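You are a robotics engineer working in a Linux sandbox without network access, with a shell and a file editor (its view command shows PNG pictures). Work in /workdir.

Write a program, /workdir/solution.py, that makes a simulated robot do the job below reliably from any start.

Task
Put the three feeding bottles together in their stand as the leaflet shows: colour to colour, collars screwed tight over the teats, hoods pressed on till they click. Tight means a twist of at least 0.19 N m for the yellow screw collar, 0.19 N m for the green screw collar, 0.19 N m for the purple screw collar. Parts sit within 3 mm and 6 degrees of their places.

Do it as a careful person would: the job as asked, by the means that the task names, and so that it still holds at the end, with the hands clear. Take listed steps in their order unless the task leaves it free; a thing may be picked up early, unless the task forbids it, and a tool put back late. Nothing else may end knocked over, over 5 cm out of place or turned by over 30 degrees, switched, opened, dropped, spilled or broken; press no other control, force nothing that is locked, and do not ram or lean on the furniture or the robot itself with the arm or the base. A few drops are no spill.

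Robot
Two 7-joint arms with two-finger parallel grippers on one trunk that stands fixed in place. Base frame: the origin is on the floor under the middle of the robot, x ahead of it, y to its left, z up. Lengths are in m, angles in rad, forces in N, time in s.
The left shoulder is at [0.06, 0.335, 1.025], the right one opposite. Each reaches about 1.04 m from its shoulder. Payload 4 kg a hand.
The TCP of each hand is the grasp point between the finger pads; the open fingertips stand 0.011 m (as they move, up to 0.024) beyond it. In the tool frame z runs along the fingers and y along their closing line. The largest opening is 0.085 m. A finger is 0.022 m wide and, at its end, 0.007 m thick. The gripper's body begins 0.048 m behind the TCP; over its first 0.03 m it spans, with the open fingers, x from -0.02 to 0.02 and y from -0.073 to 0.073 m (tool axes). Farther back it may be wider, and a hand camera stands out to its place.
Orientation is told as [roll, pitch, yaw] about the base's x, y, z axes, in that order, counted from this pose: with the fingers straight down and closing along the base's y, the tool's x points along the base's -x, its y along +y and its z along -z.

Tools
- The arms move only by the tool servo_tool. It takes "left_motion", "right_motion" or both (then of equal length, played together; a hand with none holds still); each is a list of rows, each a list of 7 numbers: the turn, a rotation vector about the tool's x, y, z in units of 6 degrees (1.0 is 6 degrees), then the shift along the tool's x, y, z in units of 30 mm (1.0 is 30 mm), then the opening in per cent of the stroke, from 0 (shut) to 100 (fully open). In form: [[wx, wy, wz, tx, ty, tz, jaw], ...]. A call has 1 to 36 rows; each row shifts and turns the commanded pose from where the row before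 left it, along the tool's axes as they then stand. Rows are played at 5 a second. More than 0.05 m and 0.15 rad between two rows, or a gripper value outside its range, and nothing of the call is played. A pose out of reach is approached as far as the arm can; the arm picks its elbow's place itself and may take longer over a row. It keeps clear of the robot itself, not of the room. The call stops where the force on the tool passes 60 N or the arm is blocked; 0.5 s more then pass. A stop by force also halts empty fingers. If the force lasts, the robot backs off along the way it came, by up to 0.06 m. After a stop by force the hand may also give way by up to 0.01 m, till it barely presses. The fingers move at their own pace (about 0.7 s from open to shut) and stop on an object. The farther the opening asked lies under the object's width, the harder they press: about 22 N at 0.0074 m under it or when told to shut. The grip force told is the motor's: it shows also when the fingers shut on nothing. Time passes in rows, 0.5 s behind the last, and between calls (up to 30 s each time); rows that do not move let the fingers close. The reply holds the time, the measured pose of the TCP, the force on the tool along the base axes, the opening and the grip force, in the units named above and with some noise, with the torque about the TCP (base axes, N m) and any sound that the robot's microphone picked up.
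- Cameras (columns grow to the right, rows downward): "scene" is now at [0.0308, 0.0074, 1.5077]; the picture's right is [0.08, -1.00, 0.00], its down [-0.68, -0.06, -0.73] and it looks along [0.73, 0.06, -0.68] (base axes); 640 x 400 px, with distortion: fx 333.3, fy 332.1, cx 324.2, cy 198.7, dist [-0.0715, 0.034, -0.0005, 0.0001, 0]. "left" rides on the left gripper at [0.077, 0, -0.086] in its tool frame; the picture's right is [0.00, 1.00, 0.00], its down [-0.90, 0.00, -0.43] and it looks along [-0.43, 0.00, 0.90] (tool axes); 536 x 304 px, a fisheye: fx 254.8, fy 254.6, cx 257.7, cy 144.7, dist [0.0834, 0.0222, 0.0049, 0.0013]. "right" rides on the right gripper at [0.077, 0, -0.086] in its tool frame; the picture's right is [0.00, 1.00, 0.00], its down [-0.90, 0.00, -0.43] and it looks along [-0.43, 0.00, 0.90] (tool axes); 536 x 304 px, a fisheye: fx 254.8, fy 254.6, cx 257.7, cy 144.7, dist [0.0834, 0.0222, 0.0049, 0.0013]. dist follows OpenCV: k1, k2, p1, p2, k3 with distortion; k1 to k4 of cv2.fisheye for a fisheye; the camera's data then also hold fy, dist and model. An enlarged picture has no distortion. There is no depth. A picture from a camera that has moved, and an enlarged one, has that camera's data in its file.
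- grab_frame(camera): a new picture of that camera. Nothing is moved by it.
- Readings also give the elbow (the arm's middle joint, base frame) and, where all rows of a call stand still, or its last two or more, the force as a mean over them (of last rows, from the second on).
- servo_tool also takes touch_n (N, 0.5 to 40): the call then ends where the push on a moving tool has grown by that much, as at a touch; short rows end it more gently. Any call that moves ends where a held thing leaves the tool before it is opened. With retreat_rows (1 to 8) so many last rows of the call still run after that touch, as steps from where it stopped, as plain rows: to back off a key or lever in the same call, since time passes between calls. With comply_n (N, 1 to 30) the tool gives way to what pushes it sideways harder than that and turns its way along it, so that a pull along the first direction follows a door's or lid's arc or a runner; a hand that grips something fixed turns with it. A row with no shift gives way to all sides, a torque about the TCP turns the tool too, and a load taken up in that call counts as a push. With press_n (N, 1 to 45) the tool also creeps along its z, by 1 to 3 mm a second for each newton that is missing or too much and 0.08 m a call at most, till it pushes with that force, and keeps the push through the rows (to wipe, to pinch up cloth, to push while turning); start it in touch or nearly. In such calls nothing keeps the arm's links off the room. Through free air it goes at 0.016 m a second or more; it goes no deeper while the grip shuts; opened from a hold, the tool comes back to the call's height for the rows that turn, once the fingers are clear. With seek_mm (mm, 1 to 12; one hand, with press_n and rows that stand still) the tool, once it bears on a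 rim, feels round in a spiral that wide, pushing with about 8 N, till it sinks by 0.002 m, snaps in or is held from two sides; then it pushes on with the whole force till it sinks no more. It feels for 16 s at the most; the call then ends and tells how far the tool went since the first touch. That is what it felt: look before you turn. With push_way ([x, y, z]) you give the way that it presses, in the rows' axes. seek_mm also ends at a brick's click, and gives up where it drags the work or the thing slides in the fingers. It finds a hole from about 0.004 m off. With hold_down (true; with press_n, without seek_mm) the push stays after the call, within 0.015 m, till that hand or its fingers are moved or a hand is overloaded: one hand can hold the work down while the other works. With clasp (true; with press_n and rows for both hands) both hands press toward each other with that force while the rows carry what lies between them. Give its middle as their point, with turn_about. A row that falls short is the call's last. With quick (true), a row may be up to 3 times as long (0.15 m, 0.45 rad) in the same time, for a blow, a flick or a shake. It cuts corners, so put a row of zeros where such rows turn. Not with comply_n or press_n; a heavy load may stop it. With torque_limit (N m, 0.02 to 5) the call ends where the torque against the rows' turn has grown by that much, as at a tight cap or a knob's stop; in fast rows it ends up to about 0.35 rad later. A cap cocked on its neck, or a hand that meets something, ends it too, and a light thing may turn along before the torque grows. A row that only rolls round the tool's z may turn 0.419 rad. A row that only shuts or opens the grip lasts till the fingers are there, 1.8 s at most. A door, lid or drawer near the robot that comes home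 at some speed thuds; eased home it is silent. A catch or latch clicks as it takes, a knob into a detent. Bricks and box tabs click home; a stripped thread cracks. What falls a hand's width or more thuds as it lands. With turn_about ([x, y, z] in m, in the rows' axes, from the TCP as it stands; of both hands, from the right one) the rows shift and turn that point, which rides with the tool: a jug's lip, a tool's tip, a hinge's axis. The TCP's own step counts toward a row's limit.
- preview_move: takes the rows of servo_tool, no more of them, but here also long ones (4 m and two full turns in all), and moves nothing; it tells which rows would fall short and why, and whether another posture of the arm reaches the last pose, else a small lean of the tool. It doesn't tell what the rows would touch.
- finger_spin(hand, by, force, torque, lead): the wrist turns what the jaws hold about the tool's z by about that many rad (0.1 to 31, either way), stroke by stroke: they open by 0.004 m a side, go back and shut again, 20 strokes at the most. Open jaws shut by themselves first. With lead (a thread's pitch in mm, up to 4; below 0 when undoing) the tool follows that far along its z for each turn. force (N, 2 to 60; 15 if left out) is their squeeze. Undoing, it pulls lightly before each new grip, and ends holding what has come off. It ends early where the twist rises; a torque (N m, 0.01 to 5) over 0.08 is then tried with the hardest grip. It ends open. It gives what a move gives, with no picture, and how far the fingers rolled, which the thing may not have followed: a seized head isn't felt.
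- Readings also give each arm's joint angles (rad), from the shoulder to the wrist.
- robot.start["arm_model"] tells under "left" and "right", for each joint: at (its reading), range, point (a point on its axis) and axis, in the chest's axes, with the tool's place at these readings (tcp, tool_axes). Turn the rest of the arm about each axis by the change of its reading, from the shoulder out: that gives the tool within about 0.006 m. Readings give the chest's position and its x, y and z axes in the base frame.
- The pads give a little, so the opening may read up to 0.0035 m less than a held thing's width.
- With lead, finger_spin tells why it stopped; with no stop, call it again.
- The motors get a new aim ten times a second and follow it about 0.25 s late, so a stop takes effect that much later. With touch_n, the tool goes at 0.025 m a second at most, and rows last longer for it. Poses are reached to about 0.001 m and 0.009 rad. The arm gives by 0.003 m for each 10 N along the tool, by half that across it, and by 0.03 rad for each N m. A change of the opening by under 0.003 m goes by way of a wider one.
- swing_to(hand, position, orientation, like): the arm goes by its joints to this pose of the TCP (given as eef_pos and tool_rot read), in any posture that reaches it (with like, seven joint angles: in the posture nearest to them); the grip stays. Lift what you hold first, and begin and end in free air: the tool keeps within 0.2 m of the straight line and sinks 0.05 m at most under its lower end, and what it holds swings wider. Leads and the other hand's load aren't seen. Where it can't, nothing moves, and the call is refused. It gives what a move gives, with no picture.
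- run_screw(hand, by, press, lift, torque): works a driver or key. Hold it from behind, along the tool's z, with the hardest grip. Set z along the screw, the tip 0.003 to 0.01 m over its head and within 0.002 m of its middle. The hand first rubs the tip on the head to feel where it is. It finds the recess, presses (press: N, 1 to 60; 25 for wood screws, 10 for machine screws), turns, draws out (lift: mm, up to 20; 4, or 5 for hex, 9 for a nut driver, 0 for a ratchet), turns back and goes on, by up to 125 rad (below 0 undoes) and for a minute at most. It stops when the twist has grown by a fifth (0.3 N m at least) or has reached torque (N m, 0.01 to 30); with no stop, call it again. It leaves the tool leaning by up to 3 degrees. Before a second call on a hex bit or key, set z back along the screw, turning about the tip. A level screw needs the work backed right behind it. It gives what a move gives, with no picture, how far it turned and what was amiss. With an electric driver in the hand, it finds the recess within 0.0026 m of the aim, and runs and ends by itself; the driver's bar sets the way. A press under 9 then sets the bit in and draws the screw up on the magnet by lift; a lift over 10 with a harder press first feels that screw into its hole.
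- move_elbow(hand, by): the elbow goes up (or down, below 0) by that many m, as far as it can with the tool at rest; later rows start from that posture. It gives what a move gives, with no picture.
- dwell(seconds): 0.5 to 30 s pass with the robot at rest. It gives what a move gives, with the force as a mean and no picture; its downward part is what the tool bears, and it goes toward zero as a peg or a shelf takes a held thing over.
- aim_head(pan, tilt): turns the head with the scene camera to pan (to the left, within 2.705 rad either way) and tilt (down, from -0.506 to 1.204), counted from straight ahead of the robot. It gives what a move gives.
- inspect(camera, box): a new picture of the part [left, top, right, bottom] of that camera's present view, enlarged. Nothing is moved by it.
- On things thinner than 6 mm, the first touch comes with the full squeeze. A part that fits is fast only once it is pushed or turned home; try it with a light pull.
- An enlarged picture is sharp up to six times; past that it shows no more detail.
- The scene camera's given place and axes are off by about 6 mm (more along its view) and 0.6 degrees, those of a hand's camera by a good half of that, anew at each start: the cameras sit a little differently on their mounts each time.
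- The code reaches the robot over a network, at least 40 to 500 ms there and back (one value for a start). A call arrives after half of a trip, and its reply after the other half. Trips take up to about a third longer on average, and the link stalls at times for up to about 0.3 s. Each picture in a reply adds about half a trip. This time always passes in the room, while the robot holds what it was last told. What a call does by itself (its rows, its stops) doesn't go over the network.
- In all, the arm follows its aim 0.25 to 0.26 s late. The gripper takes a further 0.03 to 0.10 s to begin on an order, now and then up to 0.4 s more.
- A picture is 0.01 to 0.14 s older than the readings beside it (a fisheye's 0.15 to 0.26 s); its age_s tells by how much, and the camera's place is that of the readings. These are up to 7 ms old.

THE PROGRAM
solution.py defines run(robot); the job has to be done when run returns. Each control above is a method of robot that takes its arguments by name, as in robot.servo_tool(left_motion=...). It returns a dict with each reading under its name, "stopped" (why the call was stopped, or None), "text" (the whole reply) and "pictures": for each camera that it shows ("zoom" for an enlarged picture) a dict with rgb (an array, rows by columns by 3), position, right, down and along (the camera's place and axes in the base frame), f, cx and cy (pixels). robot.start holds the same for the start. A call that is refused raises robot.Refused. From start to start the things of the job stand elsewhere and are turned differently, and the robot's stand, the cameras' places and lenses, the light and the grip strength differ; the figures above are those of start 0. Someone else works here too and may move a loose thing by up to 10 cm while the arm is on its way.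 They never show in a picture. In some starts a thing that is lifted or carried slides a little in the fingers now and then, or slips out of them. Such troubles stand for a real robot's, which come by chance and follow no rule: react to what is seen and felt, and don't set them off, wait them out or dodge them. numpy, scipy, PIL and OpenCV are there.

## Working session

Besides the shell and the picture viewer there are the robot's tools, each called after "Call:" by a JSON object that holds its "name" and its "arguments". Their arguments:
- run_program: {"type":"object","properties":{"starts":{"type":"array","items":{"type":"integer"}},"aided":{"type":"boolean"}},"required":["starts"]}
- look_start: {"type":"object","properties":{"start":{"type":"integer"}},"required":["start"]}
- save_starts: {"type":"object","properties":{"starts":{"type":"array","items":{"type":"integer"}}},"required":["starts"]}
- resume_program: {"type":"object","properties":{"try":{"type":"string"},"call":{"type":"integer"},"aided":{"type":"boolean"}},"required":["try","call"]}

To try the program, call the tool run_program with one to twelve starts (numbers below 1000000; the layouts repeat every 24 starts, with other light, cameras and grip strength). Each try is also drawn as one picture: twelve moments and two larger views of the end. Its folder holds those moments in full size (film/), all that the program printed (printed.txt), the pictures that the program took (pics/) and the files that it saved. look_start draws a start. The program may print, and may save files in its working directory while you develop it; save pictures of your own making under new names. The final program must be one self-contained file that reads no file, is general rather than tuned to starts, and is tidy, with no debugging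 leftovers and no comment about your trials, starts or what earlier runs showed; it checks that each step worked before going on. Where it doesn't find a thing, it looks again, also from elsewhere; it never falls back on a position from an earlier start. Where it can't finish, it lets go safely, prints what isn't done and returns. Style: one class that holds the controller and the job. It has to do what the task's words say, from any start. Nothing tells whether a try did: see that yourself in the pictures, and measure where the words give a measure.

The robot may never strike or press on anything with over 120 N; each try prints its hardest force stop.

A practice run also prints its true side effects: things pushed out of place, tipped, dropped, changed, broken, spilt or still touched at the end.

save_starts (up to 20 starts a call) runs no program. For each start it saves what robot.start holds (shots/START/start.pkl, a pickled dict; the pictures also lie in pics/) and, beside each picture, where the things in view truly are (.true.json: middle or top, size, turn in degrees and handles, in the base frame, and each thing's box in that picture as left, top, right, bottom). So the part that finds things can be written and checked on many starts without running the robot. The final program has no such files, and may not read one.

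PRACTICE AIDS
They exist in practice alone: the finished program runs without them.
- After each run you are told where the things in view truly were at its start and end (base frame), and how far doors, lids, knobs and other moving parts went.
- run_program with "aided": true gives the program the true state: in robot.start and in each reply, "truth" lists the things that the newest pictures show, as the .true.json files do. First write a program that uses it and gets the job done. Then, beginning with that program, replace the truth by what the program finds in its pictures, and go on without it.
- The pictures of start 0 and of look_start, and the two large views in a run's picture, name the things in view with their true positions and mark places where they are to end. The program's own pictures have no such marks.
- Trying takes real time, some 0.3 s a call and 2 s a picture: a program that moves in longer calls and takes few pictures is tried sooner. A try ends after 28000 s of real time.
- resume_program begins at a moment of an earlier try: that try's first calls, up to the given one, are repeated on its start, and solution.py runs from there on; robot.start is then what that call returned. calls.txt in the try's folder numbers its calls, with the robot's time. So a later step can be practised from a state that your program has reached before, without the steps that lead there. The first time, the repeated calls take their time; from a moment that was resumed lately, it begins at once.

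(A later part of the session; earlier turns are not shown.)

```bash
cd /workdir; cat src/c_move.py
```

```text
class BottleJob:
    """The controller of both arms, and the job."""

    def __init__(self, robot):
        self.robot = robot
        self.state = robot.start
        self.jaw = {hand: STROKE for hand in HANDS}
        self.mount = {hand: np.zeros(6) for hand in HANDS}
        self.midway = {hand: [0.0] for hand in HANDS}
        self.white = {hand: np.full(3, 200.0) for hand in HANDS}
        self.parked = set()
        self.stuck = set()
        self.table = COUNTER_GUESS
        self.rings = {}
        self.calibrated = False
        self.parts = []
        self.vacated = []
        self.last_seen = None
        self.searches = 0
        self.fitted = {}
        self.tight = set()
        self.held = None
        self.clicked = False
        self.troubles = 0

    @staticmethod
    def require(condition, trouble):
        if not condition:
            raise RuntimeError(trouble)

    # ------------------------------------------------------------------ motion

    def command(self, control, **arguments):
        """Gives a motion command, listens for a click and notices if the held part is lost."""
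        self.state = control(**arguments)
        self.clicked |= "snap" in self.state["text"]
        held = self.held
        if held and ("left the tool" in (self.state["stopped"] or "")
                     or self.state[held.hand + "_opening"] < PARTS[held.part.kind].width / 4):
            held.part.foot, self.held = self.held_part().foot, None
            self.forget(held.part)
            raise RuntimeError(f"the {named(held.part)} slipped out of the fingers")

    def frame(self, hand):
        turn = Rotation.from_euler("xyz", self.state[hand + "_tool_rot"]).as_matrix()
        return np.array(self.state[hand + "_eef_pos"]), turn @ TOOL_AT_ZERO

    def pose(self, hand):
        tcp, tool = self.frame(hand)
        heading = np.arctan2(tool[0, 1], -tool[1, 1])
        if abs(heading) > 2.4 and heading * SIDE[hand] * self.state[hand + "_joint angles"][6] > 0:
            heading -= 2 * np.pi * np.sign(heading)
        return np.array([*tcp, heading, np.arctan2(tool[2, 0], -tool[2, 2])])

    def centred(self, hand, poses):
        """The poses with the point that the camera has seen midway between the fingers in the TCP's place."""
        poses = np.array(poses)
        poses[..., :3] -= axes(poses[..., 3], poses[..., 4])[..., 1] * np.median(self.midway[hand])
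        return poses

    def rows(self, hand, poses, rest):
        """The servo rows that lead from the measured pose through these poses and then stand still."""
        tcp, tool = self.frame(hand)
        rows = []
        for pose in poses:
            turned = axes(*pose[3:])
            turn = Rotation.from_matrix(tool.T @ turned).as_rotvec()
            rows.append([*turn / (6 * DEG), *tool.T @ (pose[:3] - tcp) / 0.03])
            tcp, tool = pose[:3], turned
        return [[*map(float, row), 100 * self.jaw[hand] / STROKE] for row in rows + [[0] * 6] * rest]

    def play(self, hand, poses, rest=0, **options):
        """Takes the hand through closely spaced poses; tells whether it got there unhindered."""
        self.parked.discard(hand)
        size = 36 - rest
        for i in range(0, max(len(poses), 1), size):
            rows = self.rows(hand, poses[i:i + size], rest if i + size >= len(poses) else 0)
            self.command(self.robot.servo_tool, **{hand + "_motion": rows}, **options)
            if self.state["stopped"] or "out of reach" in self.state["text"]:
                return False
        return True

    def move(self, hand, *goals, step=0.044, rest=0, **options):
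        """Takes the hand in straight lines from goal to goal, gently if it carries something."""
        step, turn = (min(step, 0.012), 0.07) if self.held and self.held.hand == hand else (step, 0.13)
        return self.play(hand, in_steps([self.pose(hand), *goals], step, turn), rest, **options)

    def go(self, hand, *goals, **options):
        """A move through free air, which has to arrive."""
        self.move(hand, *goals, **options)
        self.require(not self.state["stopped"], f"the {hand} hand was stopped on its way")
        miss = self.pose(hand) - goals[-1]
        if np.linalg.norm(miss[:3]) > 0.012 or np.abs(miss[3:]).max() > 0.05:
            self.stuck.add(hand)
            raise RuntimeError(f"the {hand} hand did not get where it was sent")

    def set_jaw(self, hand, opening):
        self.jaw[hand] = opening
        self.play(hand, [], rest=1)
        return self.state[hand + "_opening"]

    def swing(self, hand, pose, flipped=False):
        """Brings the arm by its joints into the elbow-up posture for this pose."""
        turn = Rotation.from_matrix(axes(*pose[3:]) @ TOOL_AT_ZERO).as_euler("xyz")
        self.parked.discard(hand)
        try:
            self.command(self.robot.swing_to, hand=hand, position=pose[:3].tolist(), orientation=turn.tolist(),
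                         like=posture(hand, pose, flipped)[0].tolist())
        except self.robot.Refused:
            self.go(hand, pose)

    def hub(self, hand):
        return np.array([0.48, SIDE[hand] * 0.33, self.table + PARK_HEIGHT - 0.02, 0, 5 * DEG])

    def level_hub(self, hand):
        return np.array([0.62, SIDE[hand] * 0.25, self.table + PARK_HEIGHT - 0.03, -SIDE[hand] * 12 * DEG, 76 * DEG])

    def climb(self, hand, pose):
        """Poses straight above the given one, up to the height for travelling."""
        top = self.table + TRAVEL_HEIGHT
        return [raised(hand, pose, z) for z in (pose[2] + 0.05, pose[2] + 0.10) if z < top - 0.02] + (
            [raised(hand, pose, top)] if pose[2] < top - 0.005 else [])

    def way(self, hand, goal):
        """The poses that lead up from where the hand is, across over the top of everything and down to the goal."""
        up = [self.hub(hand)] if hand in self.parked else self.climb(hand, self.pose(hand))
        down = self.climb(hand, goal)[::-1] + [goal]
        return up + route(hand, up[-1] if up else self.pose(hand), down[0]) + down[1:]

    def park(self, hand):
        if hand in self.parked:
            return
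        aside = np.array([0.34, SIDE[hand] * 0.63, self.table + PARK_HEIGHT, SIDE[hand] * 30 * DEG, 0])
        self.straighten(hand)
        self.go(hand, *self.way(hand, self.hub(hand)), aside)
        self.parked.add(hand)

    def straighten(self, hand):
        """Brings the arm back to its usual posture if it has got stuck or has wound itself up."""
        joints = self.state[hand + "_joint angles"]
        if hand in self.stuck or abs(joints[2]) > 1.2 or abs(joints[4]) > 2.4 or joints[5] < 0:
            self.move(hand, *self.way(hand, self.hub(hand)))
            self.require(not self.state["stopped"], f"the {hand} hand was stopped on its way")
            self.stuck.discard(hand)
            self.swing(hand, self.hub(hand))

    def travel(self, hand, goal, **options):
        """Takes the hand to the goal with the other hand out of the way."""
        self.park(OTHER[hand])
        self.straighten(hand)
        self.go(hand, *self.way(hand, goal), **options)

    def home_in(self, hand, goal, point, drops):
        """Comes down on the goal in steps, each correcting where the given tool-frame point stands.

        The arm wanders a little with every move, so small sideways misses are averaged rather than chased.
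        """
        aim = goal[:3] + axes(*goal[3:]) @ point
        for count, drop in enumerate(drops):
            tcp, tool = self.frame(hand)
            miss = aim + drop * UP - (tcp + tool @ point)
            if np.linalg.norm(miss[:2]) < 0.0015:
                miss[:2] /= count + 2
            if np.linalg.norm(miss) > 0.0005 and not self.shift(hand, miss, rest=1, touch_n=4):
                return False
        return True

    def shift(self, hand, by, step=0.01, rest=0, **options):
        """Moves the hand in a straight line, without turning it; tells whether it got there unhindered."""
        count = int(np.linalg.norm(by) / step) + 1
        jaw = 100 * self.jaw[hand] / STROKE
        row = [0, 0, 0, *map(float, self.frame(hand)[1].T @ by / count / 0.03), jaw]
        self.command(self.robot.servo_tool, **{hand + "_motion": [row] * count + [[0] * 6 + [jaw]] * rest}, **options)
        return not self.state["stopped"] and "out of reach" not in self.state["text"]

    # ---------------------------------------------------------------- planning

    def obstacles(self, but=()):
        """The stand and the parts as upright cylinders: x, y, radius, top."""
        ends = self.rings[COLOURS[0]], self.rings[COLOURS[-1]]
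        found = [[*centre[:2], 0.045, centre[2]] for centre in np.linspace(*ends, 7)]
        for part in self.parts:
            if not any(part is other for other in but):
                found += cylinders(part)
        return np.array(found)

    def clearance(self, points, obstacles):
        """The least distance from each set of points to the obstacles."""
        least = np.full(points.shape[:-2], 1.0)
        low, high = points.reshape(-1, 3).min(0), points.reshape(-1, 3).max(0)
        for x, y, radius, top in obstacles:
            if (low[:2] - 0.08 < [x, y]).all() and (high[:2] + 0.08 > [x, y]).all():
                out = np.hypot(points[..., 0] - x, points[..., 1] - y) - radius
                over = points[..., 2] - top
                gap = np.hypot(np.maximum(out, 0), np.maximum(over, 0)) + np.minimum(np.maximum(out, over), 0)
                least = np.minimum(least, gap.min(-1))
        return least

    def overhang(self, points):
        """A cost for reaching out beyond the places of the job's things, where unknown things may stand."""
        places = [part.foot[:2] for part in self.parts] + [place[:2] for place in self.vacated]
        places += [(ring + 0.07 * way)[:2] for ring in self.rings.values() for way in level(np.arange(8) * np.pi / 4)]
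        hull = ConvexHull(places + [(0, -0.9), (0, 0.9), (0.38, -0.7), (0.38, 0.7)]).equations
        beyond = (points[..., :2] @ hull[:, :2].T + hull[:, 2]).max(-1)
        allowed = np.interp(points[..., 2] - self.table, [0.16, 0.18, 0.28, 0.30], [0.025, 0.05, 0.05, 0.13])
        return excess(beyond - allowed, 0, 0.02).max(-1)

    def crowding(self, poses, opening, but=()):
        """A cost for how near the hand comes to things in these poses; infinite where it would touch them."""
        points = placed(hand_points(opening), poses)
        gap = self.clearance(points, self.obstacles(but))
        return np.where(gap > 0.002, excess(-gap, -0.016, 0.005) + self.overhang(points), np.inf)

    def parts_at(self, place):
        return [part for part in self.parts if apart(part.foot, place) < 0.02]

    def stack(self, colour):
        return [part for (_, place), part in self.fitted.items() if place == colour]

    def effort(self, hand, poses, opening, straight, but):
        """A cost for coming down to each pose and going up again, the lowest stretch without leaning further."""
        heights = poses[..., 2] + 0.05, poses[..., 2] + 0.10, self.table + TRAVEL_HEIGHT
        above = [raised(hand, poses, z) for z in heights]
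        cost = np.max([strain(hand, way) for way in (poses, lifted(poses, straight), *above)], 0)
        cost += ((above[-1][..., 4] - poses[..., 4]) / (15 * DEG)) ** 2
        able = np.isfinite(cost)
        if able.any():
            cost[able] += np.max([self.crowding(way[able], opening, but) for way in (poses, *above[:2])], 0)
        return cost

    def grasps(self, hand, kind, foot, straight, but, rims=()):
        """For each lean, the best pose to hold such a part standing at this foot, and its cost."""
        shape = PARTS[kind]
        headings = bearing(hand, foot) + HEADINGS
        poses = grasp_poses(foot, shape.pads, shape.width, headings, LEANS[:, None])
        cost = self.effort(hand, poses, shape.opening, straight, but) + 0.1 * HEADINGS ** 2
        for direction, distance, weight in rims:
            askew = headings - direction
            reach = (shape.opening / 2 + 0.007) * np.abs(np.sin(askew)) + 0.013 * np.abs(np.cos(askew))
            cost += weight * np.clip((reach - distance + 0.006) / 0.008, 0, 1.5)
        return poses[np.arange(len(LEANS)), cost.argmin(1)], cost.min(1)

    def plan_carry(self, part, goal, below, hands=HANDS):
        """The hand and the two poses, of equal lean, that take a standing part to the goal most easily."""
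        plans = []
        for hand in hands:
            picks, pick_cost = self.grasps(hand, part.kind, part.foot, 0.02, self.parts_at(part.foot), part.rims)
            puts, put_cost = self.grasps(hand, part.kind, goal, 0.05, [part, *below])
            between = np.linspace(*raised(hand, [picks, puts], self.table + TRAVEL_HEIGHT), 5)
            cost = pick_cost + put_cost + 0.5 * strain(hand, between).max(0) + (LEANS / (25 * DEG)) ** 2
            if part.kind == "bottle":
                # At a greater lean the camera looks into the bottle's mouth and cannot see it tilt in the fingers.
                cost += excess(LEANS, 18 * DEG, 4 * DEG)
            best = cost.argmin()
            plans.append(SimpleNamespace(hand=hand, pick=picks[best], put=puts[best], goal=goal, cost=cost[best]))
        return min(plans, key=lambda plan: plan.cost)

    def pinches(self, hand, part, points, headings, floors):
        """Poses, by point, heading and lean, that have the point between the pads.

        With them: how far each was raised to keep the fingertips over that point's floor and the hand over
        a tray's rim, and its cost.
        """
        shape, girth = PARTS[part.kind], 2 * PARTS[part.kind].bulk[0][0]
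        heading, lean = np.broadcast_arrays(headings[..., None], RIGHTING_LEANS)
        tcp = points[:, None, None] - axes(heading, lean)[..., 2] * (fingertip(girth) - 0.009)
        corners = hand_points(girth)
        floors = np.where(corners[:, 2] > -0.03, floors[:, None, None, None], self.table + TRAY_RIM + 0.002)
        lift = np.maximum((floors - axes(0, RIGHTING_LEANS)[:, 2] @ corners.T).max(-1) - tcp[..., 2], 0)
        poses = np.concatenate([tcp + lift[..., None] * UP, heading[..., None], lean[..., None]], -1)
        return poses, lift, self.effort(hand, poses, shape.opening, 0.02, [part]) + ((lean - 8 * DEG) / (35 * DEG)) ** 2

    def righting_picks(self, hand, part):
        """The poses in which this hand can take a fallen part, and their costs.

        The fingers close across its axis, or askew if there is no room for that; beside the stand, they can
        take a bottle by its upper half.
        """
        shape, inverted = PARTS[part.kind], tilt(part) > 165 * DEG
        centre = part.foot + shape.waists[0] * part.axis
        under = [top for *spot, radius, top in self.obstacles([part])
                 if top < centre[2] and apart(centre[:2], spot) < radius + 0.01]
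        floor = max(part.foot[2] - underside(part.kind, part.axis) + 0.004, max(under, default=0) + 0.002,
                    self.table + TRAY_RIM + 0.0015 if part.rims else 0)
        askews = [0] if inverted else [0, 12, -12] if part.kind == "bottle" else [0, 22, -22, 45, -45, 67, -67, 90]
        floors = {floor, max(floor, self.table + RING_HEIGHT + 0.001) if part.kind == "bottle" else floor}
        waist, askew, floors = np.array(list(product(shape.waists, np.array(askews) * DEG, floors))).T
        points = part.foot + np.outer(waist + (tallness(part.kind) / 2 - waist) * np.sin(askew) ** 2, part.axis)
        ahead = bearing(hand, points)[:, None]
        lengthwise = wrapped(np.arctan2(part.axis[1], part.axis[0]) + askew[:, None] + [0, np.pi] - ahead)
        poses, lift, cost = self.pinches(hand, part, points, ahead + (HEADINGS if inverted else lengthwise), floors)
        cost += (lift / 0.006) ** 2 + (70 * (shape.waists[0] - waist + np.abs(askew)))[:, None, None]
        able = np.isfinite(cost) & (lift < 0.014)
        return poses[able], cost[able]

    def righting_puts(self, hand, part):
        """The poses in which this hand can let go of a part over a free place, those places, and the costs.

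        Each has three costs: if the part will stand, and if it will lie pointing with or against the heading
        and has to be taken again.
        """
        def risk(place):
            """A part may roll when it is let go: a tray holds it, and the counter's edge is on the robot's side."""
            return 2 * (place[2] < self.table + 0.002) + excess(self.rings[COLOURS[1]][0] - place[0], 0, 0.04)

        shape, length = PARTS[part.kind], tallness(part.kind)
        places = np.array(sorted(self.free_places(part), key=lambda place: risk(place) - SIDE[hand] * 5 * place[1])[:5])
        headings = bearing(hand, places)[:, None] + HEADINGS[1::2]
        points = places + max(shape.waists[0], 0.028) * UP
        poses, lift, cost = self.pinches(hand, part, points, headings, places[:, 2])
        cost += (lift * length / 0.0006) ** 2 + np.array([risk(place) for place in places])[:, None, None]
        ends = places[:, None, None] + level(headings)[:, :, None] * np.linspace(-0.7, 0.7, 5)[:, None] * length
        room = excess(-self.clearance(ends + 0.005 * UP, self.obstacles([part])), -shape.bulk[0][0] - 0.02, 0.005)
        again = [cost + np.minimum(cost[..., np.abs(RIGHTING_LEANS - lean).argmin()] + room, 40)[..., None]
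                 for lean in (-24 * DEG, 56 * DEG)]
        able = np.isfinite(cost)
        return poses[able], places[np.nonzero(able)[0]], [each[able] for each in (cost, *again)]

    def plan_righting(self, part, hands=HANDS):
        """The hand, and the poses in which it takes a fallen part and lets go of it as nearly upright as it can."""
        shape, plans = PARTS[part.kind], [SimpleNamespace(cost=np.inf)]
        for hand in hands if self.free_places(part) else ():
            picks, pick_cost = self.righting_picks(hand, part)
            puts, places, (standing, ahead, back) = self.righting_puts(hand, part)
            slope = np.copysign(tilt(part), level(picks[:, 3]) @ part.axis)
            left = wrapped((slope + picks[:, 4])[:, None] - puts[:, 4])
            lying = np.where(left > 0, ahead, back) + 60 + np.minimum((np.abs(left) / DEG - 84) ** 2 / 30, 30)
            cost = pick_cost[:, None] + np.minimum(standing + 2 * (left / shape.rocking) ** 6, lying)
            i, k = np.unravel_index(np.argsort(cost, None)[:3000], cost.shape)
            if len(i):
                between = np.linspace(*raised(hand, [picks[i], puts[k]], self.table + TRAVEL_HEIGHT), 9)
                total = cost[i, k] + 0.5 * strain(hand, between).max(0)
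                i, k = i[total.argmin()], k[total.argmin()]
                plans.append(SimpleNamespace(hand=hand, pick=picks[i], put=puts[k], goal=places[k], cost=total.min()))
                self.note(f"plan {hand} left {left[i, k] / DEG:.0f} pick cost {pick_cost[i]:.0f} total {total.min():.0f}")
        return min(plans, key=lambda plan: plan.cost)

    def plan_view(self, hand, target, height, slants, tilts, like, unlike=None):
        """A pose at that height, near the given one, from which the camera sees the target.

        The line of sight is to slant from the vertical by an angle within slants, and to pass the tool's z
        on the fingers' side by an angle within tilts. Given another camera place, it is to differ from that one's.
        """
        headings = bearing(hand, target) + np.arange(-120, 121, 10) * DEG
        grid = np.array(list(product(headings, np.arange(0, 51, 5) * DEG, np.linspace(*tilts, 5) * DEG)))
        slant = grid[:, 1] - grid[:, 2]
        wanted = (np.abs(slant) >= slants[0] * DEG - 1e-6) & (np.abs(slant) <= slants[1] * DEG + 1e-6)
        (heading, lean, _), slant = grid[wanted].T, slant[wanted]
        offset = axes(heading, lean) @ CAMERA
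        drop = self.table + height + offset[:, 2] - target[2]
        camera = target + UP * drop[:, None] - level(heading) * (drop * np.tan(slant))[:, None]
        poses = np.column_stack([camera - offset, heading, lean])
        cost = strain(hand, poses) + 0.5 * np.sum((poses[:, 3:] - like[3:]) ** 2, 1)
        cost += self.overhang(placed(hand_points(STROKE)[::3], poses))
        others = self.obstacles(self.parts_at(target))
        sight = target + np.linspace(0.1, 0.6, 11)[:, None] * (camera - target)[:, None]
        cost += excess(-self.clearance(sight, others[others[:, 3] > target[2] + 0.02].reshape(-1, 4)), -0.04, 0.01)
        if unlike is not None:
            cost += excess(unit(camera - target) @ unit(unlike - target), np.cos(30 * DEG), 0.02)
        return poses[cost.argmin()]

    def plan_twist(self, colour):
        """Which hand holds the bottle from the side, and between which poses the other one turns the collar."""
        bottle, collar = self.fitted["bottle", colour], self.fitted["collar", colour]
        stack, shape, plans = self.stack(colour), PARTS["collar"], []
        for hand in HANDS:
            headings = bearing(hand, collar.foot) + np.arange(-130, 131, 5) * DEG
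            leans = np.array([0, 5, 10, 15, 20, 27, 34]) * DEG
            turns = grasp_poses(collar.foot, (0.0, 0.013), shape.width, headings, leans[:, None])
            cost = np.maximum(strain(hand, turns), strain(hand, lifted(turns, 0.01)))
            overhead = np.minimum(strain(hand, at_height(turns, self.table + TRAVEL_HEIGHT)), 1e3)
            able = np.isfinite(cost)
            if not able.any():
                continue
            cost[able] += self.crowding(turns[able], shape.opening, stack)
            points = hand_points(shape.opening)
            points[points[:, 0] > 0.06, 2] += 0.015
            points = placed(points, turns[able])
            for hold in self.holds(OTHER[hand], bottle, stack):
                total = cost.copy()
                gap = self.gap_to_hand(points, hold.pose)
                total[able] += np.where(gap > 0.006, excess(-gap, -0.016, 0.005), np.inf)
                for steps in (20, 18, 16, 14, 12, 10, 8, 6):
                    worst = np.lib.stride_tricks.sliding_window_view(total, steps + 1, axis=1).max(-1)
                    worst += (leans[:, None] / (15 * DEG)) ** 2
                    i, k = np.unravel_index(worst.argmin(), worst.shape)
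                    entry = k + np.argmin((total[i] + overhead[i])[k:k + steps + 1])
                    plans.append(SimpleNamespace(hand=hand, hold=hold, headings=(headings[k + steps], headings[k]),
                                                 entry=headings[entry], lean=leans[i],
                                                 cost=worst[i, k] + hold.cost + 60 / steps))
        return min(plans, key=lambda plan: plan.cost, default=SimpleNamespace(cost=np.inf))

    def holds(self, hand, bottle, stack):
        """The best few ways for this hand to hold the bottle from the side."""
        heading, lean = np.array(list(product(np.arange(-90, 91, 6) * DEG, np.array([68, 73, 78]) * DEG))).T
        along = axes(heading, lean)[:, :, 2]
        poses = np.column_stack([bottle.foot + 0.062 * UP - 0.008 * along, heading, lean])
        backs = poses - np.column_stack([0.07 * along, 0 * along[:, :2]])
        crowding = np.maximum(self.crowding(poses, PARTS["collar"].opening, stack),
                              self.crowding(backs, PARTS["collar"].opening, stack))
        cost = crowding + 0.3 * np.maximum(strain(hand, poses, True), strain(hand, lifted(backs, 0.1), True))
        cost += excess(SIDE[hand] * heading, 0.2, 0.2) + heading ** 2
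        return [SimpleNamespace(pose=poses[i], back=backs[i], cost=cost[i])
                for i in np.argsort(cost)[:12] if np.isfinite(cost[i])]

    def gap_to_hand(self, points, pose):
        """The least distance from each set of points to the hand that holds a bottle, its fingers left out."""
        local = (points - pose[:3]) @ axes(*pose[3:])
        boxes = hand_boxes(PARTS["bottle"].width)[8:]
        return np.min([np.linalg.norm(np.maximum(np.maximum(low - local, local - high), 0), axis=-1).min(-1)
                       for low, high in boxes], 0)
```

```bash
cd /workdir; cat src/d_see.py
```

```text
    # ---------------------------------------------------------------- pictures

    def picture(self, hand, centre=None, radius=0.0):
        """A picture from the hand's camera: the whole view, or enlarged round a ball in the room."""
        tcp, tool = self.frame(hand)
        if centre is None:
            lens = self.robot.grab_frame(camera=hand)["pictures"][hand]
        else:
            whole = self.robot.start["pictures"][hand]
            seen = ((centre - tcp) @ tool - CAMERA) @ CAMERA_AXES
            half = max(whole["f"] * np.arcsin(min(radius / np.linalg.norm(seen), 0.6)), 30)
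            size, margin = np.array(whole["rgb"].shape[1::-1]), np.array([half, min(half, 100)])
            spot = np.clip(fisheye(seen, whole), margin, size - margin)
            box = [*np.maximum(spot - half, 0), *np.minimum(spot + half, size)]
            lens = self.robot.inspect(camera=hand, box=[int(edge) for edge in box])["pictures"]["zoom"]
        turn = Rotation.from_matrix(np.array([lens["right"], lens["down"], lens["along"]]).T)
        return SimpleNamespace(hand=hand, lens=lens, whole=centre is None, turn=turn, tcp=tcp, tool=tool, edges=None,
                               opening=self.state[hand + "_opening"], rgb=np.float32(lens["rgb"] / self.white[hand]))

    def eye(self, view):
        return view.lens["position"] + view.turn.apply(self.mount[view.hand][:3])

    def project(self, view, points):
        lens, turn = view.lens, view.turn * Rotation.from_rotvec(self.mount[view.hand][3:])
        seen = (points - self.eye(view)) @ turn.as_matrix()
        if view.whole:
            return fisheye(seen, lens)
        return seen[..., :2] / np.maximum(seen[..., 2:], 1e-6) * lens["f"] + [lens["cx"], lens["cy"]]

    def behind_fingers(self, view, points):
        start, end = (points - view.tcp) @ view.tool, (self.eye(view) - view.tcp) @ view.tool
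        rays = start[:, None] + (end - start)[:, None] * np.arange(0, 0.9, 0.02)[:, None]
        return np.any([((rays > low - 0.0005) & (rays < high + 0.0005)).all(-1).any(-1)
                       for low, high in hand_boxes(view.opening)[:9]], 0)

    def match(self, view, thing, free, rounds=MATCH_ROUNDS):
        """Moves a round thing, in the ways that are free, until its edges lie on the picture's.

        Returns the moved thing, with a score between 0 and 1 for how well they do.
        """
        if view.edges is None:
            view.edges = edge_field(view.rgb)
        eye, pivot, random = self.eye(view), middle(thing), np.random.default_rng(0)
        scale = view.lens["f"] / np.linalg.norm(pivot - eye)
        in_ring = thing.kind == "bottle" and any(apart(thing.foot, ring) < 0.015 for ring in self.rings.values())
        floor = self.table + RING_HEIGHT if in_ring else 0.0

        def motion(guesses):
            turn = Rotation.from_rotvec(guesses @ free[:, 3:]).as_matrix()
            return pivot + guesses @ free[:, :3] - turn @ pivot, turn

        def pixels(guesses):
            shift, turn = motion(guesses)
            return self.project(view, shift[:, None] + points @ np.swapaxes(turn, 1, 2))

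        def scores(guesses):
            return dot(look_up(field, pixels(guesses)), doubled).mean(1)

        def merits(guesses):
            fit = scores(guesses)
            return fit / max(fit.max(), 1e-3) - 0.004 * dot(guesses, guesses)

        guesses = np.zeros((1, len(free)))
        for blur, keep, brood in rounds:
            shift, turn = motion(guesses[0])
            points, directions = outline(thing.kind, shift + turn @ thing.foot, turn @ thing.axis, eye)
            seen = np.flatnonzero((points[:, 2] > floor) & ~self.behind_fingers(view, points))[::1 + (blur > 0.0005)]
            if len(seen) < 15:
                return altered(thing, score=0.0)
            along = unit(self.project(view, points + 1e-4 * directions) - self.project(view, points))[seen]
            doubled = np.column_stack([along[:, 1] ** 2 - along[:, 0] ** 2, -2 * along[:, 0] * along[:, 1]])
            points, field = (points[seen] - shift) @ turn, cv2.GaussianBlur(view.edges, (0, 0), blur * scale)
            # A step's size is such that it moves the edges by about their blur.
            moves = dot(pixels(guesses[0] + 0.1 * np.eye(len(free))) - pixels(guesses[:1]), along[:, ::-1] * [1, -1])
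            stiffness = moves @ moves.T / len(points) / (0.1 * scale * blur) ** 2 + np.eye(len(free))
            step = np.linalg.cholesky(np.linalg.inv(stiffness))
            if len(guesses) < keep:
                scattered = random.normal(0, 1.3, (120 * keep, len(free)))
                for guess in scattered[np.argsort(-merits(scattered))[:400]]:
                    if len(guesses) < keep and dot((guesses - guess) @ stiffness, guesses - guess).min() > 1.5:
                        guesses = np.vstack([guesses, guess])
            for size in (0.7, 0.4):
                young = guesses[:, None] + random.normal(0, size, (len(guesses), brood, len(free))) @ step.T
                young[:, 0] = guesses
                merit = merits(young.reshape(-1, len(free))).reshape(len(guesses), brood)
                guesses = young[np.arange(len(young)), merit.argmax(1)][np.argsort(-merit.max(1))[:keep]]
        shift, turn = motion(guesses[0])
        return altered(thing, foot=shift + turn @ thing.foot, axis=turn @ thing.axis, score=scores(guesses[:1])[0])

    def has_colour(self, view, part):
        """Whether the picture shows the part's own colour where the part is taken to be."""
        radius, height = PARTS[part.kind].patch
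        sight = self.eye(view) - part.foot
        toward = unit(sight - (sight @ part.axis) * part.axis)
        arc = np.outer(np.cos(np.linspace(-1, 1, 21)), toward) + np.outer(np.sin(np.linspace(-1, 1, 21)),
                                                                          np.cross(part.axis, toward))
        rgb = look_up(view.rgb, self.project(view, part.foot + height * part.axis + radius * arc))
        strength, off = np.median(chroma(rgb, part.colour), 1)
        self.note(f"colour {part.kind} {part.colour} strength {strength:.2f} off {off / max(strength, .01):.2f}")
        if part.colour is None:
            return 0.12 < strength < 0.6 and abs(off) < 0.3 * strength
        return (strength > (0.18 if part.kind == "bottle" else 0.25)
                and abs(off) < (0.16 if part.colour == "yellow" else 0.35) * strength)

    def map_of(self, view, height, spacing):
        """A grid of points at that height over the counter, and their colours in the picture."""
        x, y = np.meshgrid(np.arange(0.30, 1.0, spacing), np.arange(-0.66, 0.90, spacing), indexing="ij")
        points = np.stack([x, y, self.table + height + 0 * x], -1)
        return points, look_up(view.rgb, self.project(view, points), np.nan)

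    def balance(self, hand):
        """Takes the counter's colour as this camera's white."""
        rgb = self.map_of(self.picture(hand), 0.0, 0.01)[1][14:54].reshape(-1, 3)
        rgb = rgb[np.isfinite(rgb[:, 0])]
        self.white[hand] = self.white[hand] * np.median(rgb[rgb.sum(1) > np.median(rgb.sum(1))], 0)

    # ------------------------------------------------------------------- stand

    def spot_stand(self, view):
        """Looks in a whole view for a row of three rings in the three colours; tells whether it is there."""
        spacing = 0.0025
        points, rgb = self.map_of(view, RING_HEIGHT, spacing)
        radii = np.hypot(*np.mgrid[-20:21, -20:21]) * spacing
        bands = [(radii >= inner) & (radii <= outer) for inner, outer in ((0.030, 0.037), (0, 0.024), (0.042, 0.048))]
        kernel = sum(sign * band / band.sum() for sign, band in zip((1, -1, -1), bands))
        maps = [cv2.dilate(cv2.filter2D(np.clip(tint(rgb, colour), 0, 0.25), -1, kernel), np.ones((3, 3)))
                for colour in COLOURS]
        cells, headings = np.argwhere(maps[1] >= 0.5 * maps[1].max())[:2000], np.arange(0, 360, 2) * DEG
        ahead = level(headings)[:, :2] * RING_SPACING / spacing
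        rings = np.array([look_up(ring, (cells[:, None] + side * ahead)[..., ::-1]) for ring, side in zip(maps, (-1, 0, 1))])
        merit = rings.min(0) + 0.1 * rings.sum(0)
        if not merit.size or merit.max() < 0.08:
            return False
        i, k = np.unravel_index(merit.argmax(), merit.shape)
        self.rings = dict(zip(COLOURS, stand_rings(*points[tuple(cells[i])], headings[k])))
        return True

    def match_ring(self, view, colour, within):
        ring = SimpleNamespace(kind="ring", foot=self.rings[colour], axis=UP)
        return self.match(view, ring, freedom(np.diag([within, within, 0.003])))

    def calibration_poses(self, hand):
        """Poses from which the camera sees the stand from several sides and in several parts of its view."""
        stand, poses = self.rings[COLOURS[1]], []
        turn, lean = np.array(list(product(np.arange(-20, 21, 10), np.arange(-16, 21, 4)))).T
        for bear, tip, back, aside in ((-70, 28, 12, 0.04), (-20, 42, 12, -0.06), (10, 12, 22, 0.06), (70, 28, 12, -0.04)):
            heading = bearing(hand, stand) + (bear + turn) * DEG
            tool = axes(heading, (tip + lean) * DEG)
            sight = tool @ [-np.sin(back * DEG), 0, np.cos(back * DEG)]
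            tcp = stand + aside * tool[..., 1] - tool @ CAMERA
            tcp += sight * ((self.table + TRAVEL_HEIGHT - tcp[:, 2]) / sight[:, 2])[:, None]
            options = np.column_stack([tcp, heading, (tip + lean) * DEG])
            cost = strain(hand, options) + (turn / 15) ** 2 + (lean / 8) ** 2
            cost += self.overhang(placed(hand_points(STROKE)[::3], options))
            if cost.min() < 40:
                poses.append(options[cost.argmin()])
        return poses

    def sight_rings(self, hand):
        """Pictures of the stand from several sides, each with the pixels of the rings' centres."""
        sightings = []
        for pose in self.calibration_poses(hand):
            self.travel(hand, pose, rest=4)
            view = self.picture(hand, self.rings[COLOURS[1]], 0.14)
            rings = [self.match_ring(view, colour, 0.005) for colour in COLOURS]
            sightings += [(view, k, self.project(view, ring.foot)) for k, ring in enumerate(rings) if ring.score > GOOD_MATCH]
            self.note(f"rings {[round(float(ring.score), 2) for ring in rings]}")
        return sightings

    def calibrate(self, hand, sightings, doubt):
        """Finds how the camera sits on the hand and where the stand is; returns the counter's height."""
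        row = self.rings[COLOURS[-1]] - self.rings[COLOURS[0]]
        start = np.r_[np.zeros(6), self.rings[COLOURS[1]][:2], self.table + RING_HEIGHT, np.arctan2(row[1], row[0])]
        doubts = np.r_[[0.003] * 3, [0.008] * 3, 1, 1, doubt, 1]

        def misses(guess):
            self.mount[hand], rings = guess[:6], stand_rings(*guess[6:])
            return np.concatenate([(self.project(view, rings[k]) - pixel) / 0.15 for view, k, pixel in sightings]
                                  + [(guess - start) / doubts])

        best = least_squares(misses, start, loss="soft_l1", x_scale=1e-3).x
        self.note(f"calibrated {hand} {best * 1e3} median miss {np.median(np.abs(misses(best))):.2f}")
        self.require(np.median(np.abs(misses(best))) < 5, f"the {hand} camera's pictures of the stand do not agree")
        self.rings = dict(zip(COLOURS, stand_rings(*best[6:])))
        return best[8] - RING_HEIGHT

    def find_stand(self, hand):
        """Looks for the stand from one place after another; what is fitted has gone along with it."""
        for pose in self.survey_poses(hand) + self.survey_poses(hand, again=True):
            self.travel(hand, pose, rest=2)
            if not self.fitted:
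                self.balance(hand)
            if self.spot_stand(self.picture(hand)):
                for (_, colour), part in self.fitted.items():
                    part.foot[:2] = self.rings[colour][:2]
                return
        raise RuntimeError("the stand is nowhere to be seen")

    # ------------------------------------------------------------------- parts

    def missing(self):
        """The kinds and colours of the parts whose place is not known."""
        wanted = [(kind, None if kind == "teat" else colour) for kind in KINDS for colour in COLOURS]
        for part in self.parts:
            wanted.remove((part.kind, part.colour))
        return wanted

    def candidates(self, view, kind, colour):
        """Spots at which the whole view has a patch of colour like such a part's, standing or else dropped."""
        (radius, height), girth, spacing = PARTS[kind].patch, PARTS[kind].bulk[0][0], 0.003
        points, rgb = self.map_of(view, height + TRAY_FLOOR / 2, spacing)
        like = np.clip(tint(rgb, colour) / {"bottle": 0.1, "teat": 0.2}.get(kind, 0.3), 0, 1)
        toward = np.float32(unit((self.eye(view) - points)[..., 1::-1]))
        cells = np.float32(np.moveaxis(np.indices(like.shape)[::-1], 0, -1))

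        def around(radius, arc):
            turns = [np.float32([[np.cos(a), np.sin(a)], [-np.sin(a), np.cos(a)]]) for a in np.linspace(-arc, arc, 9)]
            return np.mean([look_up(like, cells + toward @ turn * (radius / spacing)) for turn in turns], 0)

        near = apart(points, self.eye(view)) < 0.3
        if kind == "bottle":
            # The band of a standing bottle shows on its near side only.
            spots = peaks(points, near * (around(radius, 1.0) - around(girth + 0.01, 1.0) - around(radius / 2, 2.8)), 0.2)
        else:
            spots = peaks(points, near * (around(radius, 2.8) - around(girth + 0.01, 2.8)), 0.42)
        if self.calibrated:
            out = np.hypot(*np.mgrid[-15:16, -15:16]) * spacing - girth
            inside, outside = out < 0.001, (out > 0.005) & (out < 0.014)
            blobs = near * cv2.filter2D(like, -1, inside / inside.sum() - outside / outside.sum())
            spots += [spot for spot in peaks(points, blobs, 0.13 if kind == "bottle" else 0.3)
                      if all(apart(spot, other) > 0.006 for other in spots)]
        return spots

    def is_explained(self, view, spot, finds):
        """Whether the line of sight to the spot goes through a ring, a part that is known or one of the finds."""
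        known = [(part.foot + PARTS[part.kind].patch[1] * part.axis, PARTS[part.kind].bulk[0][0] + 0.004)
                 for part in self.parts + finds] + [(ring, 0.042) for ring in self.rings.values()]
        sight = unit(spot - self.eye(view))
        return any(np.linalg.norm(np.cross(centre - spot, sight)) < radius for centre, radius in known)

    def recognise(self, hand, kind, colour, spot, floor, hints=()):
        """Looks closely at a spot; returns the part of this colour that rests there on the floor, if any, in a list.

        Once the job has begun, a part may have been dropped, so every attitude is tried.
        """
        view = self.picture(hand, spot, 0.6 * tallness(kind) + 0.04)
        rivals = ("collar", "hood") if kind in ("collar", "hood") else (kind,)
        sight = unit(spot - self.eye(view))

        def guess(kind, axis):
            foot = spot - PARTS[kind].patch[1] * axis
            foot += sight * (floor + underside(kind, axis) - foot[2]) / sight[2]
            return SimpleNamespace(kind=kind, colour=colour, foot=foot, axis=axis, level=False, rims=[])

        def tumble(part, shift, turn, rounds):
            free = freedom([*shift * square_to(sight), 0.008 * sight], turn * square_to(part.axis))
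            return self.match(view, part, free, rounds)

        found = [self.match(view, guess(rival, UP), freedom(np.diag([0.006, 0.006, 0.002]))) for rival in rivals]
        if self.calibrated:
            rough = [tumble(guess(rival, axis), 0.006, 10 * DEG, ROUGH_ROUNDS)
                     for rival in rivals for axis in attitudes(rival)]
            rough.sort(key=lambda part: -part.score)
            found += [tumble(part, 0.002, 5 * DEG, MATCH_ROUNDS[1:]) for part in rough[:4]]
            found += [tumble(part, 0.004, 5 * DEG, MATCH_ROUNDS) for part in hints]
        part = max(found, key=lambda part: part.score)
        self.note(f"recognise {kind} {colour} {spot} -> {part.kind} {part.foot} tilt {tilt(part) / DEG:.0f} score {part.score:.2f}")
        least = FAIR_MATCH if part.kind == "bottle" and has_fallen(part) else GOOD_MATCH
        if part.score < least or not self.has_colour(view, part):
            return []
        part.foot[2] = max(part.foot[2], self.table + underside(part.kind, part.axis))
        return [part]

    def scan(self, hand):
        """Looks for the missing parts in the hand's view."""
        view, finds = self.picture(hand), []
        for kind, colour in dict.fromkeys(self.missing()):
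            for spot in self.candidates(view, kind, colour):
                if not self.is_explained(view, spot, finds):
                    finds += self.recognise(hand, kind, colour, spot, self.table + TRAY_FLOOR / 2)
        self.confirm(hand, finds)

    def scan_stand(self, hand):
        """Looks for the missing parts in the stand's places, into which one may have dropped."""
        finds = []
        for place, (kind, colour) in product(COLOURS, dict.fromkeys(self.missing())):
            top = self.stack(place)[-1] if self.stack(place) else None
            floor = self.table + HOLE_FLOOR + (PARTS[KINDS[min(KINDS.index(top.kind) + 1, 3)]].seat if top else 0)
            finds += self.recognise(hand, kind, colour, at_height(self.rings[place], floor + PARTS[kind].patch[1]), floor)
        self.confirm(hand, finds)

    def confirm(self, hand, finds):
        """Notes the finds, best first; once the job has begun, only those that show from another side as well."""
        tcp, tool = self.frame(hand)
        for find in sorted(finds, key=lambda part: -part.score):
            if not self.calibrated:
                self.enter(find)
            elif self.missing() and not self.is_known(find):
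                self.look_over(hand, middle(find), (18, 34), 0, unlike=tcp + tool @ CAMERA)
                spot, floor = find.foot + PARTS[find.kind].patch[1] * find.axis, find.foot[2] - underside(find.kind, find.axis)
                for part in self.recognise(hand, find.kind, find.colour, spot, floor, [find]):
                    if np.linalg.norm(middle(part) - middle(find)) < 0.018:
                        self.enter(part)

    def is_known(self, part):
        return any(other.kind == part.kind and np.linalg.norm(middle(part) - middle(other)) < 0.02 for other in self.parts)

    def enter(self, part):
        """Notes a part that was found; if that makes one too many, a loose one like it has been moved there."""
        if self.is_known(part):
            return
        if (part.kind, part.colour) not in self.missing():
            alike = [other for other in self.loose([part.kind]) if other.colour == part.colour]
            if not alike or not self.calibrated:
                return
            self.forget(min(alike, key=lambda other: apart(other.foot, part.foot)))
        self.note(f"FOUND {named(part)} score {part.score:.2f}", part)
        self.parts.append(part)

    def forget(self, part):
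        self.parts = [other for other in self.parts if other is not part]
        self.fitted = {place: other for place, other in self.fitted.items() if other is not part}
        self.last_seen, self.searches = part.foot.copy(), 0

    def survey_poses(self, hand, again=False):
        """Poses from which the camera sees this hand's side of the counter, or sees it in another way."""
        views = {"left": [(0.53, 0.04, 0, 34), (0.50, 0.22, 0, 14), (0.59, 0.40, 0, 30), (0.45, 0.56, 10, 20)],
                 "right": [(0.52, 0.02, 0, 34), (0.50, -0.17, 0, 16), (0.59, -0.36, 0, 30)]}[hand]
        if again:
            views = [(x, SIDE[hand] * y, SIDE[hand] * heading, lean) for x, y, heading, lean in (
                (0.62, 0.14, -20, 36), (0.40, 0.08, -25, 25), (0.64, 0.30, 0, 40), (0.42, 0.36, 0, 22), (0.55, 0.50, 10, 36))]
        return [np.array([x, y, self.table + PARK_HEIGHT, heading * DEG, lean * DEG]) for x, y, heading, lean in views]

    def sweep(self, hand, poses):
        for pose in poses:
            if self.missing():
                self.travel(hand, pose, rest=2)
                self.scan(hand)

    def survey(self):
        """Finds the stand, sets both cameras right by it, measures the counter's height and finds the parts."""
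        sightings, heights = {}, []
        for hand in HANDS[::-1]:
            self.find_stand(hand)
            sightings[hand] = self.sight_rings(hand)
            self.require(len(sightings[hand]) >= 6, f"the {hand} camera does not see the stand well enough")
            heights.append(self.calibrate(hand, sightings[hand], 0.02))
            self.table = np.mean(heights)
            for each in sightings:
                self.calibrate(each, sightings[each], 1e-5)
            self.sweep(hand, self.survey_poses(hand))
        for hand in HANDS:
            self.sweep(hand, self.survey_poses(hand, again=True))
        self.calibrated = True

    def look_over(self, hand, point, slants, turn, unlike=None):
        like = np.array([0, 0, 0, bearing(hand, point) + turn, 20 * DEG])
        self.travel(hand, self.plan_view(hand, point, PARK_HEIGHT - 0.04, slants, (15, 30), like, unlike), rest=3)

    def search(self):
        """Looks for the missing parts: first where one was last seen, then in the stand and all over the counter."""
        self.jaw = {hand: STROKE for hand in HANDS}
        last = self.rings[COLOURS[1]] if self.last_seen is None else at_height(self.last_seen, self.table)
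        hand = min(HANDS, key=lambda hand: (hand in self.parked) * 0.2 - SIDE[hand] * last[1])
        for slants, turn in (((18, 30), 0), ((0, 15), 1), ((18, 34), -1)):
            if self.missing():
                self.look_over(hand, last, slants, turn)
                self.scan(hand)
        if self.missing():
            self.look_over(hand, self.rings[COLOURS[1]], (18, 30), self.searches % 3 - 1)
            self.scan_stand(hand)
        for again, hand in product((False, True), HANDS):
            self.sweep(hand, self.survey_poses(hand, again))
        self.last_seen, self.searches = None, self.searches + 1

    def locate(self, hand, part):
        """Measures where exactly a part is that should be about where it was; tells whether it is there."""
        view = self.picture(hand, middle(part), tallness(part.kind) / 2 + 0.035)
        turns = 5 * DEG * square_to(part.axis) if tilt(part) > 0.01 else ()
        found = self.match(view, part, freedom(np.diag([0.004, 0.004, 0.0003 if part.level else 0.002]), turns))
        if not part.level and not has_fallen(found):
            found = self.settle(view, found)
        self.note(f"LOCATE {named(part)} moved {(found.foot - part.foot) * 1e3} tilt {tilt(found) / DEG:.1f} level {found.level} score {found.score:.2f}", found)
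        if found.score < np.interp(apart(found.foot, part.foot), [0.001, 0.006], [POOR_MATCH, GOOD_MATCH]):
            return False
        part.foot = at_height(found.foot, part.foot[2]) if part.level else found.foot
        part.axis, part.level = found.axis, found.level
        return True

    def settle(self, view, part):
        """The part standing on the counter or on a tray's floor, whichever fits the picture, or else as it is."""
        trials = [self.match(view, altered(part, foot=at_height(part.foot, self.table + floor), axis=UP, level=True),
                             freedom(np.diag([0.002, 0.002, 0])[:2]), MATCH_ROUNDS[2:]) for floor in (0, TRAY_FLOOR)]
        best = max(trials, key=lambda trial: trial.score)
        self.note(f"settle z {part.foot[2] - self.table:.4f} scores {part.score:.2f} {trials[0].score:.2f} {trials[1].score:.2f}")
        return best if best.score > 0.85 * part.score else part

    def is_seated(self, hand, part, seat):
        """Whether the picture shows the part upright on its seat; notes where it is in any case."""
        view = self.picture(hand, middle(part), tallness(part.kind) / 2 + 0.035)
        upright = altered(part, foot=at_height(part.foot, seat[2]), axis=UP)
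        seated = self.match(view, upright, freedom(np.diag([0.003, 0.003, 0.0004])))
        askew = self.match(view, upright, freedom(np.diag([0.003, 0.003, 0.003]), 5 * DEG * np.eye(3)[:2]))
        wrong = askew.score > 1.2 * seated.score and (askew.foot[2] > seat[2] + 0.0018 or tilt(askew) > 4 * DEG)
        found = askew if wrong else seated
        self.note(f"SEATED {named(part)} {not wrong} off {(seated.foot - seat) * 1e3} score {seated.score:.2f}; askew {(askew.foot - seat) * 1e3} tilt {tilt(askew) / DEG:.1f} score {askew.score:.2f}", found)
        if found.score > POOR_MATCH:
            part.foot, part.axis, part.level = found.foot if wrong else at_height(found.foot, seat[2]), found.axis, not wrong
        return not wrong and found.score > FAIR_MATCH and apart(found.foot, seat) < 0.005

    def locate_ring(self, hand, colour):
        ring = self.match_ring(self.picture(hand, self.rings[colour], 0.07), colour, 0.004)
        self.note(f"RING {colour} {ring.foot} moved {(ring.foot - self.rings[colour]) * 1e3} score {ring.score:.2f}")
        if ring.score > FAIR_MATCH:
            self.rings[colour] = at_height(ring.foot, self.table + RING_HEIGHT)
        return ring.score > FAIR_MATCH

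    def held_part(self):
        """The held part where it is now."""
        tcp, tool = self.frame(self.held.hand)
        return altered(self.held.part, foot=tcp + tool @ self.held.foot, axis=tool @ self.held.axis)

    def check_grip(self, standing=False):
        """Measures how the held part sits in the fingers: while it still stands, or else if it has slid in them."""
        held, part = self.held, self.held_part()
        view = self.picture(held.hand, middle(part), tallness(part.kind) / 2 + 0.03)
        ahead, across, along = view.tool.T
        sight = UP if standing else unit(middle(part) - self.eye(view))
        aside = np.array([across, np.cross(across, sight)])
        still = self.match(view, part, freedom(0.0015 * aside if standing else [*0.0005 * aside, 0.0008 * sight]))
        slid = self.match(view, part, freedom([0.004 * ahead, 0.0006 * across, 0.004 * along],
                                              [5 * DEG * across, 3 * DEG * np.cross(across, part.axis)]))
        found = slid if slid.score > 1.15 * still.score else still
        moved = found.score > FAIR_MATCH and (standing or found is slid or np.linalg.norm(aside @ (still.foot - part.foot)) > 0.0007)
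        self.note(f"GRIP {part.kind} {'FIRST ' if standing else 'SLID ' * int(moved)}still {(still.foot - part.foot) @ view.tool * 1e3} {still.score:.2f} slid {(slid.foot - part.foot) @ view.tool * 1e3} turned {np.cross(part.axis, slid.axis) @ view.tool / DEG} {slid.score:.2f}", found if moved else part)
        if moved:
            held.foot, held.axis = (found.foot - view.tcp) @ view.tool, found.axis @ view.tool
        if moved and standing:
            self.midway[held.hand].append(held.foot[1])
```

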